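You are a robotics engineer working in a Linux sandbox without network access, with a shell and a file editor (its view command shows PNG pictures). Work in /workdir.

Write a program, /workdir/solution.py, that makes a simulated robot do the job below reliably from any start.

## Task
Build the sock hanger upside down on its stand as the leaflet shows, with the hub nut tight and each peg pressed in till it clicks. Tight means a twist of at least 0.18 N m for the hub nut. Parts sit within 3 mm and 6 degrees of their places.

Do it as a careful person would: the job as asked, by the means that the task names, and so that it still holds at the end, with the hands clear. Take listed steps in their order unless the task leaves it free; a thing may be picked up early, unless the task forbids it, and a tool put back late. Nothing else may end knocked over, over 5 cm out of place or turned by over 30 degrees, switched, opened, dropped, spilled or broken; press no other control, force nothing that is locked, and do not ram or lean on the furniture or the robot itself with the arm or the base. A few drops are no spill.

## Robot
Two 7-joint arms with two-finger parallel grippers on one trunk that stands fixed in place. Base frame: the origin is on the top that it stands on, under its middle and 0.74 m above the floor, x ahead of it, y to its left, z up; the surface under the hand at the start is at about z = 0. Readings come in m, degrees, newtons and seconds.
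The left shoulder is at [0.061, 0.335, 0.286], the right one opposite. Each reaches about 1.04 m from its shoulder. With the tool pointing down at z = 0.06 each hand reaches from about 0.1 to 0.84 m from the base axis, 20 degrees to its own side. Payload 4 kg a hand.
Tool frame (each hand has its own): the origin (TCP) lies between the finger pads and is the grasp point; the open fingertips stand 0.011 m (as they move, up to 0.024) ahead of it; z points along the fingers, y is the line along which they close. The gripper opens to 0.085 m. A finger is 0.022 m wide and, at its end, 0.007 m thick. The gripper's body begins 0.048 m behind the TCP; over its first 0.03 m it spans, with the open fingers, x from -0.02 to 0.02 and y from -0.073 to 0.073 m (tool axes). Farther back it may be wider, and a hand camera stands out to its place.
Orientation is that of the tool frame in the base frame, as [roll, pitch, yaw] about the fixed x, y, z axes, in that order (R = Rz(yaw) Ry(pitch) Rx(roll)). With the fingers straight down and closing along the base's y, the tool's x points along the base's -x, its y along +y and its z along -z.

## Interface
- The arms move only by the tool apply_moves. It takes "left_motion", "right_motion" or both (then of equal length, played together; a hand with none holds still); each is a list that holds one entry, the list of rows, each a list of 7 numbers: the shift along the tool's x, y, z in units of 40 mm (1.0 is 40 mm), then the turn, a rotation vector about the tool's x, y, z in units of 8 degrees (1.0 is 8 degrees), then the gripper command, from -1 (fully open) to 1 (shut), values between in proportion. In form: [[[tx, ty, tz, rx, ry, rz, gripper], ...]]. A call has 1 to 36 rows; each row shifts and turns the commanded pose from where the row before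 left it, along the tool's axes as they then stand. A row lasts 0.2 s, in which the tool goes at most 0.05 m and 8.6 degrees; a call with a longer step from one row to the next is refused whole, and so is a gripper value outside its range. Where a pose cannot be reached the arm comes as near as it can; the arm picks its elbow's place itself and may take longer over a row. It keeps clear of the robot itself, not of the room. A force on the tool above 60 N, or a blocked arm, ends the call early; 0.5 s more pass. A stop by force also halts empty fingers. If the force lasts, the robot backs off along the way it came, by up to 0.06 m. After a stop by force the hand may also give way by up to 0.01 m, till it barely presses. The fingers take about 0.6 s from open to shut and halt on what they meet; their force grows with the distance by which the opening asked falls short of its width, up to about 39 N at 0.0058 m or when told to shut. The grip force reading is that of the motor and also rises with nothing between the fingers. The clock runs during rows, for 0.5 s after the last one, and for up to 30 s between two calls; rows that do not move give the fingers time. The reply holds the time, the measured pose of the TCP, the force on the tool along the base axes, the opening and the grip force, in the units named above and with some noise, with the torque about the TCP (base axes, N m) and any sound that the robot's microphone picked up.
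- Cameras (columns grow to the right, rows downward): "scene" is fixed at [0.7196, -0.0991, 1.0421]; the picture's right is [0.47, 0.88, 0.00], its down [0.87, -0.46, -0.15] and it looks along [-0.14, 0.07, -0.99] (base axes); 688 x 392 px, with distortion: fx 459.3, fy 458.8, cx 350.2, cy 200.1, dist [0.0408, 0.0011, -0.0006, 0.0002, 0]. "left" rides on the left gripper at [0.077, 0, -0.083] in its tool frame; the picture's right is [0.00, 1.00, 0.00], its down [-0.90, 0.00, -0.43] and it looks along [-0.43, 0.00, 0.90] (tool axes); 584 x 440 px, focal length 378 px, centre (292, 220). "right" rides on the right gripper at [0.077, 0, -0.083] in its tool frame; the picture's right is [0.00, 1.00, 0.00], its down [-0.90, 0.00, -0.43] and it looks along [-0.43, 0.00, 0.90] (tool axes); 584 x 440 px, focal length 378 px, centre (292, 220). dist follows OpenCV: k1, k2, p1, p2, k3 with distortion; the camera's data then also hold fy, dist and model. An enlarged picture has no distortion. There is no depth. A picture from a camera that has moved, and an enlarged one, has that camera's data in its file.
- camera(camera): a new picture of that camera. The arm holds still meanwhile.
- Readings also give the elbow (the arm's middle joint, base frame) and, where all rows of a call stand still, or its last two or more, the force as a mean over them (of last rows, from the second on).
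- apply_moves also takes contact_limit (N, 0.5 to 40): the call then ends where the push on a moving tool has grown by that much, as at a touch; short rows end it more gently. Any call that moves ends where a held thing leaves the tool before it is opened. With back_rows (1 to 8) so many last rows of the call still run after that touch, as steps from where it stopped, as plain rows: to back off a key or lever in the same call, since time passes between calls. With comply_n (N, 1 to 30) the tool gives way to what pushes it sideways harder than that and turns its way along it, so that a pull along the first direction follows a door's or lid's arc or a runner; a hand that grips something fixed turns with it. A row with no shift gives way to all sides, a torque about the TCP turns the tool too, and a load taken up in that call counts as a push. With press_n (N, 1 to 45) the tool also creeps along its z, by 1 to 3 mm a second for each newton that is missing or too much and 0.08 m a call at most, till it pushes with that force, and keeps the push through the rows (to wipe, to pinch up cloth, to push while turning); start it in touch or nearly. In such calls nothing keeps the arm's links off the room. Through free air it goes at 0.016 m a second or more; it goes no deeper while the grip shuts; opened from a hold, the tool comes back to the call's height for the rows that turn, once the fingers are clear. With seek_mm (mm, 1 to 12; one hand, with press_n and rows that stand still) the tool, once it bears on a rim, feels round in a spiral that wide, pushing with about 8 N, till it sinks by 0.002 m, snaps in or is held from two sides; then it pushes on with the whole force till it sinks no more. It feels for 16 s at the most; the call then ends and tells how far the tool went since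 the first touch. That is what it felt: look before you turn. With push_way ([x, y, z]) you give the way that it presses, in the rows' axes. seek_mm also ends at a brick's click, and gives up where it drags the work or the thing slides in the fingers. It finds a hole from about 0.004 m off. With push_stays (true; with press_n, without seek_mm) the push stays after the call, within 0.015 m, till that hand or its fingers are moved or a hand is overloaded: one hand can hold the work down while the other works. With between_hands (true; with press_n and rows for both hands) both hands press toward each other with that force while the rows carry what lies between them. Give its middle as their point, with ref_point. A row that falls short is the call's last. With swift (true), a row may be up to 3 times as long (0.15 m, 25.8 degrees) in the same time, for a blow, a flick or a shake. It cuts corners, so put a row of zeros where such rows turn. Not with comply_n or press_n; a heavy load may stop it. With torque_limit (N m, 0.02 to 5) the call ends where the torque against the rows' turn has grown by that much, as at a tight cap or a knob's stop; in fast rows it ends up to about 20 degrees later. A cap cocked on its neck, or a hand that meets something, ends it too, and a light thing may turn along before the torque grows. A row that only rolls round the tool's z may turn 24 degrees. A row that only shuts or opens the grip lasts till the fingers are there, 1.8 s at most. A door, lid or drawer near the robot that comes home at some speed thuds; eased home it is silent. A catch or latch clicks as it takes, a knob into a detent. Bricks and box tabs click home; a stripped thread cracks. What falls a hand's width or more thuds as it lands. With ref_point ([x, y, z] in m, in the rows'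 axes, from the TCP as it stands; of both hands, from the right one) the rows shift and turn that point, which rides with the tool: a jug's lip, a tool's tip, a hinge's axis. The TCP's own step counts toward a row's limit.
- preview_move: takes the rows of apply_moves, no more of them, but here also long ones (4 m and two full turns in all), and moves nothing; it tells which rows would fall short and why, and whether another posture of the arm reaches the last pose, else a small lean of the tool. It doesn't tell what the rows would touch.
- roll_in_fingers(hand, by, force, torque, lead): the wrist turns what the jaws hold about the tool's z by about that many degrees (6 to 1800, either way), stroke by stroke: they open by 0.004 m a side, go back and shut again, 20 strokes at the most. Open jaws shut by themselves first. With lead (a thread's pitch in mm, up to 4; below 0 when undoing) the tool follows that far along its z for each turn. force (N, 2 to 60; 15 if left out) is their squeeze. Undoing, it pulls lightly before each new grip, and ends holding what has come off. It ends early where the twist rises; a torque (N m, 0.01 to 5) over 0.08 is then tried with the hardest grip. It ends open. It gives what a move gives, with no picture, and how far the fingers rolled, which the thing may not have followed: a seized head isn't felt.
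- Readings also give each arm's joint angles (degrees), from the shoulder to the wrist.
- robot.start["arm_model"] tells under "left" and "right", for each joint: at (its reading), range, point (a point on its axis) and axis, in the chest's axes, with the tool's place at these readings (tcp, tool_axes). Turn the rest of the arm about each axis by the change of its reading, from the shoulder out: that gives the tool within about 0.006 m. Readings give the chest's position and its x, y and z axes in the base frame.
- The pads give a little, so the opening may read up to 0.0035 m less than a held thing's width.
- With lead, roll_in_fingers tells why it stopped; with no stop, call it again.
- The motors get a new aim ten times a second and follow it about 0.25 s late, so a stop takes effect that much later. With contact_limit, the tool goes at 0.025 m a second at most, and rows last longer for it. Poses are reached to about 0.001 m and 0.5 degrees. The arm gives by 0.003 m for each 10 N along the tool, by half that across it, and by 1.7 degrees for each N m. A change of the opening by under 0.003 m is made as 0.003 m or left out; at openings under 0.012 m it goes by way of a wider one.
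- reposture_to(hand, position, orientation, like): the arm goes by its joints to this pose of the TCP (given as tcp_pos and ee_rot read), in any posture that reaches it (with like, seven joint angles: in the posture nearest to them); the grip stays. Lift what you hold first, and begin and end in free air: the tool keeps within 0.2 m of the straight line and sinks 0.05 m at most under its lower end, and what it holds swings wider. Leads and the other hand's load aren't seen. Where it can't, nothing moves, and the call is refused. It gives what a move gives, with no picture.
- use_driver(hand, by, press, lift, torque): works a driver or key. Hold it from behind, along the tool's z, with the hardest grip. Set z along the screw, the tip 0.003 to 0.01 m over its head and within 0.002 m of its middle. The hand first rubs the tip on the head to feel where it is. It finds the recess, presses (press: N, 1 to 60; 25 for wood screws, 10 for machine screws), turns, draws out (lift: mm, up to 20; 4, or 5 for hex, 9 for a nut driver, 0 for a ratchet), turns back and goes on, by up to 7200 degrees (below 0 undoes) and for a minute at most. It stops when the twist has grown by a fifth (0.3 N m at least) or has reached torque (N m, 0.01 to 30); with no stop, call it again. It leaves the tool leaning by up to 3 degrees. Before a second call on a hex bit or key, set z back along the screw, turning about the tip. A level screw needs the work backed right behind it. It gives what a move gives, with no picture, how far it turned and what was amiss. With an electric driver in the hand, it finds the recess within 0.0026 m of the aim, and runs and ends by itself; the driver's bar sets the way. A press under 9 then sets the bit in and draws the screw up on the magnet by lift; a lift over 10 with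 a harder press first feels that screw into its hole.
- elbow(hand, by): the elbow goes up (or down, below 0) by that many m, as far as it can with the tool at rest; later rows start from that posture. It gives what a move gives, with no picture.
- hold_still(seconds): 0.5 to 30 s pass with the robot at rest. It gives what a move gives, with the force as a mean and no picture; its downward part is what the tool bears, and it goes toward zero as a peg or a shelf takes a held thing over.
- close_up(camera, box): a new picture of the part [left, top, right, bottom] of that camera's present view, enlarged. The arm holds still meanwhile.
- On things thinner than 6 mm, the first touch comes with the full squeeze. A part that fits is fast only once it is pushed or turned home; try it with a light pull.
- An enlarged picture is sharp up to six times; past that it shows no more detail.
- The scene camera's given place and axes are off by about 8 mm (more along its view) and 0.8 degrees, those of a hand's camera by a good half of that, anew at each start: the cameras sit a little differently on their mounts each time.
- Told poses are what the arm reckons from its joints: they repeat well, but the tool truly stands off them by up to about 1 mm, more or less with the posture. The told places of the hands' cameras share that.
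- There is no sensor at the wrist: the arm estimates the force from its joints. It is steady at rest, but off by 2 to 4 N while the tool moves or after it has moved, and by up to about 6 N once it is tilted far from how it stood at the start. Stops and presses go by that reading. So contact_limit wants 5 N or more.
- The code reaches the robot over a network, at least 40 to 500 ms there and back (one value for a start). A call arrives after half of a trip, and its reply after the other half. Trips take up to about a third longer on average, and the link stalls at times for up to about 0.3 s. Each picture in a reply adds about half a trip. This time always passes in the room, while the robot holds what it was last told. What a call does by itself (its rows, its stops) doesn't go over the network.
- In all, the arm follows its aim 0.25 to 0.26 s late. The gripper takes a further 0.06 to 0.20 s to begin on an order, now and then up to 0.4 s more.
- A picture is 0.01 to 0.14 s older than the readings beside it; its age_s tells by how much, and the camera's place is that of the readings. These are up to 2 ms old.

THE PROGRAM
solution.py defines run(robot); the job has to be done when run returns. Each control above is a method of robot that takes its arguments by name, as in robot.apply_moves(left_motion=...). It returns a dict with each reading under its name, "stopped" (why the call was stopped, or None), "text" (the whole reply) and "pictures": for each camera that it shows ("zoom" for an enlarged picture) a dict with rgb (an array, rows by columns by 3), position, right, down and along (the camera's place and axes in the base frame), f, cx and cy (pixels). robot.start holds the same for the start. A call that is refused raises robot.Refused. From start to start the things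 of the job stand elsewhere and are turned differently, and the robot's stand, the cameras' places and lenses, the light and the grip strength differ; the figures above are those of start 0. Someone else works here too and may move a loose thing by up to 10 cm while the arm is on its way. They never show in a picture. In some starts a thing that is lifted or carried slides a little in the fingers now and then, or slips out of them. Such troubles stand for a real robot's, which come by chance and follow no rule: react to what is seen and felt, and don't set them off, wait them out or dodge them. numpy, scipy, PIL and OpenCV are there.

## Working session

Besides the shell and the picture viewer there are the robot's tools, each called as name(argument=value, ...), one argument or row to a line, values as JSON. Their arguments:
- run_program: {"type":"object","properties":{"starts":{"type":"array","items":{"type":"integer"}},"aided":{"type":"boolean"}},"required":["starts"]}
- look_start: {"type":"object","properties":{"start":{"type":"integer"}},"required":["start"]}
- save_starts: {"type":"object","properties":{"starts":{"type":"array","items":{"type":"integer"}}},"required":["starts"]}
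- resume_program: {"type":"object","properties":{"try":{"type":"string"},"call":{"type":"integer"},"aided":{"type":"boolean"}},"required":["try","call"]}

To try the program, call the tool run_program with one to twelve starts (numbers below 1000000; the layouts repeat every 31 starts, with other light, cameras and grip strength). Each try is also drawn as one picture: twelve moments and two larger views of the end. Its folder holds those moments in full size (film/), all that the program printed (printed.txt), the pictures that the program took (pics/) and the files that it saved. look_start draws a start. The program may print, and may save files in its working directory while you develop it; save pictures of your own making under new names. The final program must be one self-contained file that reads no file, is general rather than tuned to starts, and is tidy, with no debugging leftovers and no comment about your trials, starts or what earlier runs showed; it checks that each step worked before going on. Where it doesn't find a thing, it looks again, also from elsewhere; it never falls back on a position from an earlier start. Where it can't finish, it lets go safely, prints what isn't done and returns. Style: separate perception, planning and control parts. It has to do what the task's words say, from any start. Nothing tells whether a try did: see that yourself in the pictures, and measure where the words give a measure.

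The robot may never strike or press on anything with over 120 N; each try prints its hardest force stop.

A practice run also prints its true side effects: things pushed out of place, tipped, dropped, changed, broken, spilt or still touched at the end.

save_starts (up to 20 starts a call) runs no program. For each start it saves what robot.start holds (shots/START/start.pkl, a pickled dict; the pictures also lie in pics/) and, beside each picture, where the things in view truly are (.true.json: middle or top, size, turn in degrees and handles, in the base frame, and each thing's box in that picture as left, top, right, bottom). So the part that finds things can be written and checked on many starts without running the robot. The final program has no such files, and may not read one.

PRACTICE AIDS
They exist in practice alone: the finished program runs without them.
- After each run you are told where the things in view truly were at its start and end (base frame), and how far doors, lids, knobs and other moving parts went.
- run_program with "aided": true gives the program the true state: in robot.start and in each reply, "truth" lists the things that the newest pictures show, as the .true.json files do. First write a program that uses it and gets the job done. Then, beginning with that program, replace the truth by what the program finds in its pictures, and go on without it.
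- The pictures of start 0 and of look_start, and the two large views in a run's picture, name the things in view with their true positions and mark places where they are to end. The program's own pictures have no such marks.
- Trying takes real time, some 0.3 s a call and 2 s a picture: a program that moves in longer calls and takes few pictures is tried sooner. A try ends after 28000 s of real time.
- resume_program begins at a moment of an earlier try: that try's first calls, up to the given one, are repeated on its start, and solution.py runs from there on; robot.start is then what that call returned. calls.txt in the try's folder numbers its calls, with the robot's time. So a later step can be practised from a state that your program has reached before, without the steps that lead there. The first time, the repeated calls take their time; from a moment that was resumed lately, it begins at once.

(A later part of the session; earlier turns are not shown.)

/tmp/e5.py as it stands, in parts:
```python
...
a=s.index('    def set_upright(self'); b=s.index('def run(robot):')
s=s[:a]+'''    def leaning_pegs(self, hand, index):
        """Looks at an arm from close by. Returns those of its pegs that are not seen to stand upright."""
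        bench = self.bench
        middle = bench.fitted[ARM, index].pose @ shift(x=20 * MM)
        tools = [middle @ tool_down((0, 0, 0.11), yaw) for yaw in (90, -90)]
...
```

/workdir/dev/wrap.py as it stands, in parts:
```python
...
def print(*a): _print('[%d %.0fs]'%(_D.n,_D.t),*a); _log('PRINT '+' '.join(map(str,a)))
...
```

```bash
cd /workdir; head -32 /tmp/f5.txt | cut -c1-120;  dev/tr fake5t 592 660 200 | grep -v "^[0-9]* [0-9.]* #" | cut -c1-260 | head -90
```

```text
[0 0s] ==== start 5t
[30 51s]    ** call 30 moved yellow peg
[45 89s] Trying again: the yellow peg had to be drawn clear first.
[79 156s]    ** call 79 moved arm
[81 159s]    ** call 81 moved arm
[83 161s]    ** call 83 dropped arm
[83 166s] Trying again: the arm slipped out of the right hand.
[100 193s] Fitted arm 1 of 4.
[116 215s] Fitted arm 2 of 4.
[132 240s] Fitted arm 3 of 4.
[139 247s]    ** call 139 moved arm
[142 251s] Trying again: the fingers missed the arm.
[154 264s]    !! call 154 right q7 -187
[154 264s]    !! call 154 right q7 -187
[155 272s]    ** call 155 slid
[156 272s]    !! call 156 right q7 -188
[156 272s]    !! call 156 right q7 -188
[158 275s]    !! call 158 right q7 -188
[159 276s]    !! call 159 right q7 -188
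[159 276s]    !! call 159 right q7 -188
[160 277s] Fitted arm 4 of 4.
[161 277s]    !! call 161 right q7 -180
[180 343s] Fitted hub nut 1 of 1.
[196 438s] The hub nut is tight.
[215 464s]    ** call 215 moved yellow peg
[250 531s] Fitted yellow peg 1 of 4.
[269 560s]    ** call 269 slid
[275 571s] Fitted yellow peg 2 of 4.
[282 583s]    ** call 282 moved yellow peg
[283 584s]    !! call 283 left gripper hits yellow peg8 by 4 mm
[283 584s]    !! call 283 left gripper hits yellow peg8 by 4 mm
[285 587s]    !! call 285 left gripper hits yellow peg8 by 4 mm
592 1187.4 PRINT ** call 592 slid
592 1187.4 fit_load -> (Load(red peg [2.3, 0.0, 37.6, 0.0, 11.0, 0.1] w12), 0.7454)
592 1187.4 fit_pose -> (<453.3 -59.8 81.9 y-136.1 t0>, 0.9528)
592 1187.4 line_up -> <423.4 -88.5 149.6 y44.0 t11>
592 1187.4 press_peg (right, 1, <423.4 -88.5 149.6 y44.0 t11>)
592 1187.4 find_hole (right, <423.4 -88.5 149.6 y44.0 t11>, <419.8 -91.9 112.3 y-136.1 t0>)
593 1187.4 PRINT ** call 593 dropped red peg
593 1189.2 PRINT Trying again: the red peg slipped out of the right hand.
594 1190.1 fit (red peg, 1)
595 1192.7 inspect (left, red<421.8 -91.9 19.1 y0.0 t87> s0.60)
597 1196.8 fit_pose -> (<505.0 -9.9 -0.1 y90.1 t0>, 0.9848)
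597 1196.8 find_parts -> ()
598 1196.8 locate -> red<452.5 -91.2 8.9 y1.5 t86> s0.41
598 1196.8 find_parts -> ()
598 1196.8 PRINT Trying again: the red peg is not where it was seen.
598 1196.8 fit (red peg, 1)
598 1196.8 search (red peg)
598 1196.8 take_stock ()
600 1206.5 fit_pose -> (<505.0 -10.3 -0.0 y90.0 t0>, 0.9934)
602 1210.2 fit_pose -> (<506.6 -10.0 1.0 y90.0 t1>, 0.8391)
602 1210.2 find_parts -> (red<429.4 78.6 19.1 y138.1 t87> s0.85, red<429.6 -94.1 19.1 y-137.9 t87> s0.62)
602 1210.2 inspect (left, red<429.4 78.6 19.1 y138.1 t87> s0.85)
604 1214.7 fit_pose -> (<505.0 -10.0 0.0 y90.0 t0>, 0.9989)
604 1214.7 find_parts -> (red<433.5 81.3 19.1 y138.0 t87> s0.34)
605 1214.7 locate -> red<435.6 72.7 24.1 y-45.5 t87> s0.92
605 1214.7 find_parts -> ()
605 1214.7 PRINT Trying again: the red peg is not where it was seen.
605 1214.7 fit (red peg, 1)
606 1220.9 inspect (right, red<429.6 -94.1 19.1 y-137.9 t87> s0.62)
608 1223.5 fit_pose -> (<505.0 -10.3 0.0 y90.0 t0>, 0.974)
608 1223.5 find_parts -> ()
609 1223.5 locate -> red<426.1 -92.1 18.2 y-135.5 t71> s0.86
609 1223.5 find_parts -> ()
609 1223.5 PRINT Trying again: the red peg is not where it was seen.
609 1223.5 fit (red peg, 1)
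609 1223.5 search (red peg)
609 1223.5 take_stock ()
611 1231.7 fit_pose -> (<505.0 -10.0 0.0 y90.0 t0>, 0.9762)
613 1235.2 fit_pose -> (<506.6 -10.0 1.0 y90.0 t1>, 0.8392)
613 1235.2 find_parts -> (red<429.5 79.4 19.1 y138.0 t87> s0.85, red<429.5 -93.3 19.1 y-138.0 t87> s0.62)
613 1235.2 inspect (right, red<429.5 79.4 19.1 y138.0 t87> s0.85)
615 1243.0 fit_pose -> (<505.0 -10.0 0.0 y90.0 t0>, 0.8252)
615 1243.0 find_parts -> (red<479.7 -6.5 19.1 y132.0 t87> s0.48, red<415.5 93.3 19.1 y138.0 t87> s0.48)
616 1243.0 locate -> red<432.1 76.1 23.9 y-45.4 t87> s0.98
616 1243.0 locate -> red<432.3 76.0 23.7 y-45.3 t86> s0.98
616 1243.0 find_parts -> ()
616 1243.0 PRINT Trying again: the red peg is not where it was seen.
616 1243.0 fit (red peg, 1)
616 1243.0 inspect (right, red<479.7 -6.5 19.1 y132.0 t87> s0.48)
618 1251.5 fit_pose -> (<505.0 -10.0 0.0 y90.0 t0>, 0.6718)
618 1251.5 find_parts -> ()
619 1251.5 locate -> red<471.9 2.6 19.3 y-46.3 t87> s0.42
619 1251.5 find_parts -> ()
619 1251.5 PRINT Trying again: the red peg is not where it was seen.
619 1251.5 fit (red peg, 1)
619 1251.5 search (red peg)
619 1251.5 take_stock ()
621 1260.3 fit_pose -> (<505.0 -9.7 0.1 y90.0 t0>, 0.9455)
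623 1263.6 fit_pose -> (<506.6 -10.0 1.0 y90.0 t1>, 0.8392)
623 1263.6 find_parts -> (red<429.5 79.7 19.2 y138.0 t87> s0.85, red<429.5 -93.0 19.2 y-138.0 t87> s0.62)
623 1263.6 inspect (left, red<429.5 79.7 19.2 y138.0 t87> s0.85)
625 1268.0 fit_pose -> (<505.0 -9.9 -0.0 y90.0 t0>, 0.9872)
625 1268.0 find_parts -> (yellow<415.2 40.8 19.1 y156.0 t87> s0.38, red<323.3 135.2 19.1 y144.0 t87> s0.50, red<433.5 81.4 19.1 y138.0 t87> s0.36)
626 1268.0 locate -> red<427.4 78.4 17.2 y135.5 t87> s0.91
626 1268.0 find_parts -> ()
626 1268.0 PRINT Trying again: the red peg is not where it was seen.
626 1268.0 fit (red peg, 1)
627 1276.5 inspect (right, red<323.3 135.2 19.1 y144.0 t87> s0.50)
629 1280.3 fit_pose -> (<505.0 -10.0 0.0 y90.0 t0>, 0.8971)
629 1280.3 find_parts -> (red<429.4 83.1 19.2 y144.0 t87> s0.60)
631 1283.0 fit_pose -> (<505.0 -10.0 0.0 y90.0 t0>, 0.8436)
631 1283.0 find_parts -> (red<415.5 93.3 19.1 y138.0 t87> s0.47, red<489.7 -0.5 19.1 y132.0 t87> s0.43)
632 1283.0 locate -> red<431.8 76.5 24.0 y-45.0 t90> s0.99
632 1283.0 locate -> red<431.8 76.3 24.8 y-45.2 t88> s0.99
632 1283.0 inspect -> red<431.8 76.5 24.0 y-45.0 t90> s0.99
632 1283.0 pick (right, red<431.8 76.5 24.0 y-45.0 t90> s0.99)
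632 1283.0 plan_grasp -> None
632 1283.0 plan_drag -> (<401.8 106.4 50.7 y-135.0 t45>, [0.021, 0.021, 0.0])
632 1283.0 drag (right, <401.8 106.4 50.7 y-135.0 t45>, [0.021, 0.021, 0.0])
636 1300.1 feel -> 0.0004845
637 1301.2 PRINT Trying again: the red peg had to be drawn clear first.
637 1301.2 fit (red peg, 1)
637 1301.2 inspect (right, red<431.8 76.5 24.0 y-45.0 t90> s0.99)
640 1307.7 fit_pose -> (<505.0 -10.0 0.0 y90.0 t0>, 0.8343)
640 1307.7 find_parts -> (red<431.5 79.3 19.1 y138.0 t87> s0.51, red<473.6 -4.5 19.1 y132.0 t87> s0.47)
641 1307.7 locate -> red<431.8 76.4 27.8 y-45.4 t84> s0.99
641 1307.7 find_parts -> ()
641 1307.7 PRINT Trying again: the red peg is not where it was seen.
641 1307.7 fit (red peg, 1)
642 1314.3 inspect (left, red<429.5 -93.0 19.2 y-138.0 t87> s0.62)
```

```bash
cd /workdir; dev/tr fake3 114 133 200 | cut -c1-200
```

```text
114 200.0 # close_up left box=(1, 0, 582, 437)
114 200.0 fit_pose -> (<550.2 -65.7 82.0 y-51.0 t0>, 0.9894)
114 200.0 lay_arm -> True
114 200.0 PRINT Fitted arm 3 of 4.
114 200.0 fit (arm, 3)
115 203.7 # L mv12 +3.6s <449.9 420.1 329.7 y150.0 t0> g34.0 q0,30,0,80,0,70,-141 
115 203.7 inspect (right, arm<665.0 -145.0 18.1 y106.0 t0> s0.96)
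116 206.5 # R mv10 +2.8s <665.0 -145.0 138.0 y-74.0 t0> g85.0 q0,30,0,80,0,70,-115 
117 206.5 # camera right
117 206.5 fit_pose -> (<505.8 -10.3 0.0 y90.0 t0>, 0.7425)
117 206.5 find_parts -> (arm<663.8 -140.3 19.0 y108.0 t0> s0.86, yellow<628.5 26.2 19.2 y-132.0 t87> s0.71, yellow<620.2 36.5 19.2 y-144.0 t87> s0.71)
118 206.5 # close_up right box=(119, 50, 463, 309)
118 206.5 locate -> arm<665.0 -145.0 18.1 y106.0 t0> s0.97
118 206.5 inspect -> arm<665.0 -145.0 18.1 y106.0 t0> s0.97
118 206.5 pick (right, arm<665.0 -145.0 18.1 y106.0 t0> s0.97)
118 206.5 plan_grasp -> Grasp(<665.0 -145.0 39.1 y-74.0 t0> o34 w20 c0.3)
118 206.5 approach (right, arm<665.0 -145.0 18.1 y106.0 t0> s0.97, <665.0 -145.0 39.1 y-74.0 t0>, 0.034)
119 211.0 # R mv3 +4.5s <665.0 -144.9 67.0 y-74.0 t0> g34.0 q0,30,0,80,0,70,-115 
120 211.0 # close_up right box=(55, 53, 527, 409)
120 211.0 fit_pose -> (<665.0 -145.0 18.0 y106.0 t0>, 0.9974)
121 212.5 # R mv2 +1.5s <665.0 -145.0 55.8 y-74.0 t0> g34.0 q0,30,0,80,0,70,-115 
121 212.5 approach -> <665.0 -145.0 39.1 y-74.0 t0>
122 214.1 # R mv2 cl=6 +1.6s <665.0 -145.0 39.0 y-74.0 t0> g34.0 q0,30,0,80,0,70,-115 
122 214.1 feel -> -5.554e-05
123 215.0 # R mv1 +0.9s <665.0 -145.0 39.0 y-74.0 t0> g20.0 q0,30,0,80,0,70,-115 
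123 215.0 shut_on -> True
124 216.1 # R mv2 +1.1s <665.0 -145.0 67.0 y-74.0 t0> g20.0 q0,30,0,80,0,70,-115 
124 216.1 line_up (right, 3)
125 219.3 # R mv12 +3.2s <559.9 36.1 132.9 y-139.9 t0> g20.0 q0,30,0,80,0,70,-200 
126 219.3 # close_up right box=(0, 0, 584, 440)
126 219.3 fit_load -> (Load(arm [0.0, 0.0, 20.9, 0.0, 179.9, -0.0] w20), 0.9947)
126 219.3 fit_pose -> (<505.0 -10.0 76.0 y130.3 t0>, 0.552)
126 219.3 fit_pose -> (<505.0 -10.0 75.9 y125.8 t0>, 0.5289)
126 219.3 fit_pose -> (<505.0 -10.0 76.0 y134.1 t0>, 0.5193)
126 219.3 fit_pose -> (<505.1 -10.0 76.0 y130.1 t0>, 0.5491)
126 219.3 line_up -> <560.0 36.2 102.9 y-139.9 t0>
126 219.3 lay_arm (right, 3, <560.0 36.2 102.9 y-139.9 t0>)
127 221.0 # R mv2 +1.7s <559.9 36.2 117.9 y-139.9 t0> g20.0 q0,30,0,80,0,70,-200 
128 222.4 # R mv2 cl=6 +1.4s <559.9 36.2 102.9 y-139.9 t0> g20.0 q0,30,0,80,0,70,-200 stopped=contact
128 222.4 feel -> 0.001991
129 223.3 # R mv1 +0.9s <559.9 36.2 102.9 y-139.9 t0> g34.0 q0,30,0,80,0,70,-200 
130 224.4 # R mv2 +1.1s <560.0 36.2 147.9 y-139.9 t0> g34.0 q0,30,0,80,0,70,-200 
131 224.4 # close_up right box=(1, 0, 581, 437)
131 224.4 fit_pose -> (<560.7 35.2 82.1 y39.0 t0>, 0.9921)
131 224.4 lay_arm -> True
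131 224.4 PRINT Fitted arm 4 of 4.
131 224.4 check_the_arms ()
132 227.0 # R mv7 +2.6s <505.0 -10.0 225.9 y-94.9 t0> g85.0 q0,30,0,80,0,70,-155 
133 227.0 # camera right
133 227.0 fit_pose -> (<505.0 -10.1 76.0 y129.5 t0>, 0.6577)
133 227.0 fit_pose -> (<505.0 -10.1 76.0 y128.3 t0>, 0.6383)
133 227.0 fit_pose -> (<504.9 -10.3 76.0 y132.0 t0>, 0.5688)
133 227.0 fit_pose -> (<505.0 -10.2 76.0 y130.1 t0>, 0.6194)
133 227.0 fit_pose -> (<459.8 45.5 82.3 y129.0 t0>, 0.8337)
133 227.0 fit_pose -> (<449.3 -55.1 81.9 y-140.9 t0>, 0.9642)
133 227.0 fit_pose -> (<550.1 -65.7 82.0 y-51.0 t0>, 0.9633)
133 227.0 fit_pose -> (<560.7 35.0 82.2 y39.1 t0>, 0.9169)
133 227.0 check_the_arms -> True
133 227.0 fit (hub nut, 0)
133 227.0 inspect (right, hub nut<622.9 -280.0 13.0 y90.0 t0> s0.91)
```

```bash
cd /workdir; awk 'length>120{print FILENAME":"FNR": "$0}' src/*.py; cat > dev/lint.py <<'EOF'
import ast,glob,re,collections
src=''.join(open(f).read() for f in sorted(glob.glob('/workdir/src/*.py'))); tree=ast.parse(src)
used=collections.Counter()
for n in ast.walk(tree):
    if isinstance(n,ast.Name) and isinstance(n.ctx,ast.Load): used[n.id]+=1
    if isinstance(n,ast.Attribute) and isinstance(n.ctx,ast.Load): used[n.attr]+=1
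import builtins
top=set(dir(builtins))
for n in tree.body:
    if isinstance(n,(ast.FunctionDef,ast.ClassDef)): top.add(n.name)
    elif isinstance(n,(ast.Import,ast.ImportFrom)): top|={a.asname or a.name for a in n.names}
    elif isinstance(n,ast.Assign): top|={m.id for t in n.targets for m in ast.walk(t) if isinstance(m,ast.Name)}
print('unused top',[x for x in top-set(dir(builtins)) if not used[x]])
for n in ast.walk(tree):
    if isinstance(n,ast.FunctionDef):
        if not used[n.name] and not n.name.startswith('__'): print('unused def',n.name)
        st={m.id for m in ast.walk(n) if isinstance(m,ast.Name) and isinstance(m.ctx,ast.Store)}|{m.arg for m in ast.walk(n) if isinstance(m,ast.arg)}
        ld={m.id for m in ast.walk(n) if isinstance(m,ast.Name) and isinstance(m.ctx,ast.Load)}
        if st-ld-{'_','self'}: print('unused local',n.name,st-ld-{'_','self'})
    if isinstance(n,ast.Attribute) and isinstance(n.ctx,ast.Store) and not used[n.attr]: print('unused attr',n.attr)
for c in tree.body:
    for n in ([c] if isinstance(c,ast.FunctionDef) else [m for m in c.body if isinstance(m,ast.FunctionDef)] if isinstance(c,ast.ClassDef) else []):
        st={m.id for m in ast.walk(n) if isinstance(m,ast.Name) and isinstance(m.ctx,ast.Store)}|{m.arg for m in ast.walk(n) if isinstance(m,ast.arg)}|{m.name for m in ast.walk(n) if isinstance(m,(ast.FunctionDef,ast.ExceptHandler))}
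        ld={m.id for m in ast.walk(n) if isinstance(m,ast.Name) and isinstance(m.ctx,ast.Load)}
        if ld-st-top: print('undefined',n.name,ld-st-top)
print('long',[i+1 for i,l in enumerate(src.split('\n')) if len(l)>120])
EOF
python dev/lint.py
```

```text
src/c_perception.py:335:         hits = find_discs(patch, tones, usable, plan.step) if kind is NUT else find_bars(patch, kind.footprint, plan.step)
src/c_perception.py:336:         parts += [Part(kind, plan.pose_at(row, column, yaw) @ kind.lies[0], support) for row, column, yaw, support in hits]
src/d_planning.py:230:         return [(middle @ shift(x=x * MM, z=-1 * MM), width, abs(x) / 30) for x in (0, 12, -12, 26, -26, 40, -40, 54, -54)]
src/d_planning.py:233:     lengthwise = [(middle @ turn("z", 90) @ shift(x=x * MM), 2 * PEG_HALF_LENGTH, 5 + abs(x) / 6) for x in (0, 4, -4, 7, -7)]
src/d_planning.py:289:         cost += abs(pitch) / 14 + abs(lean) / 6 + angle_between(stance[:3, 2], -UP) / 30 + reach.effort(stance, roll_now)
src/d_planning.py:309:                 best, most_cost = Grasp(tool, opening, Load(part.kind, shift(z=-depth * MM) @ in_hand, width), total), total
src/d_planning.py:381:     spots = apply(bench.board, [(x, y, rise) for x in np.arange(-0.3, 0.31, 0.02) for y in np.arange(-0.12, 0.121, 0.02)])
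src/d_planning.py:390:                 options.append((cost + 4 * ramp(beyond_board(spot, bench.board), -75 * MM, -25 * MM) ** 2, place @ hold))
src/d_planning.py:407:         for along, height, swing in itertools.product((-0.22, -0.11, 0, 0.11, 0.22), (0.1, 0.15, 0.2, 0.25), (0, 25, -25)):
src/e_control.py:67:         return pose(self.reading("tcp_pos"), Rotation.from_euler("xyz", self.reading("ee_rot"), degrees=True).as_matrix())
src/f_job.py:96:         return min((tool_down(place, yaw) for yaw in range(0, 360, 10)), key=lambda tool: hand.reach.effort(tool, hand.roll))
src/f_job.py:106:         hand = min(self.hands, key=lambda hand: np.linalg.norm(hand.reach.shoulder - spot) + 0.3 * np.linalg.norm(hand.aim[:3, 3] - spot))
src/f_job.py:247:         return [part for part in self.bench.loose if part.kind is kind and self.setbacks_at(part) < 2 + 4 * (part.score > 0.7)]
src/f_job.py:268:             yaws = range(0, 360, 45) if kind is NUT else [yaw_of(level[:3, 0]) + by for by in (0, 180, 90, 270, 45, 225, 135, 315)]
src/f_job.py:275:         close = [other for other in bench.loose if spacing_on_plan(other.pose, level) < (other.kind.footprint[0] + kind.footprint[0]) / 2 + 20 * MM]
src/f_job.py:280:             found = self.settle(views, [other for other in find_parts(view, bench.board, [], bench.fitted.values(), 0.092)
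src/f_job.py:291:         for part in sorted((locate(views, rough, bench.fixed(), screens) for rough in rough_parts), key=lambda part: -part.score):
src/f_job.py:374:         taker.travel(grip @ shift(z=-40 * MM), Solid.union([bench.obstacles(), giver.body().at(giver.tool)]), kind.width + RECEIVE)
src/f_job.py:449:             bench.hub = fit_pose([view], HUB, hub @ turn("z", -bench.hub_slack()), (1, 1, 0.3, 0, 0, 0), FINE, screens)[0]
src/f_job.py:611:         askew = [index for index in range(ARM.count) if angle(bench.fitted[ARM, index].pose, bench.seat(ARM, index)) > 1.3]
unused top ['run']
unused def run
unused local fetch {'load'}
unused local clear_the_stand {'load'}
long [735, 736, 1046, 1049, 1105, 1125, 1197, 1206, 1223, 1297, 1553, 1563, 1704, 1725, 1732, 1737, 1748, 1831, 1906, 2068]
```

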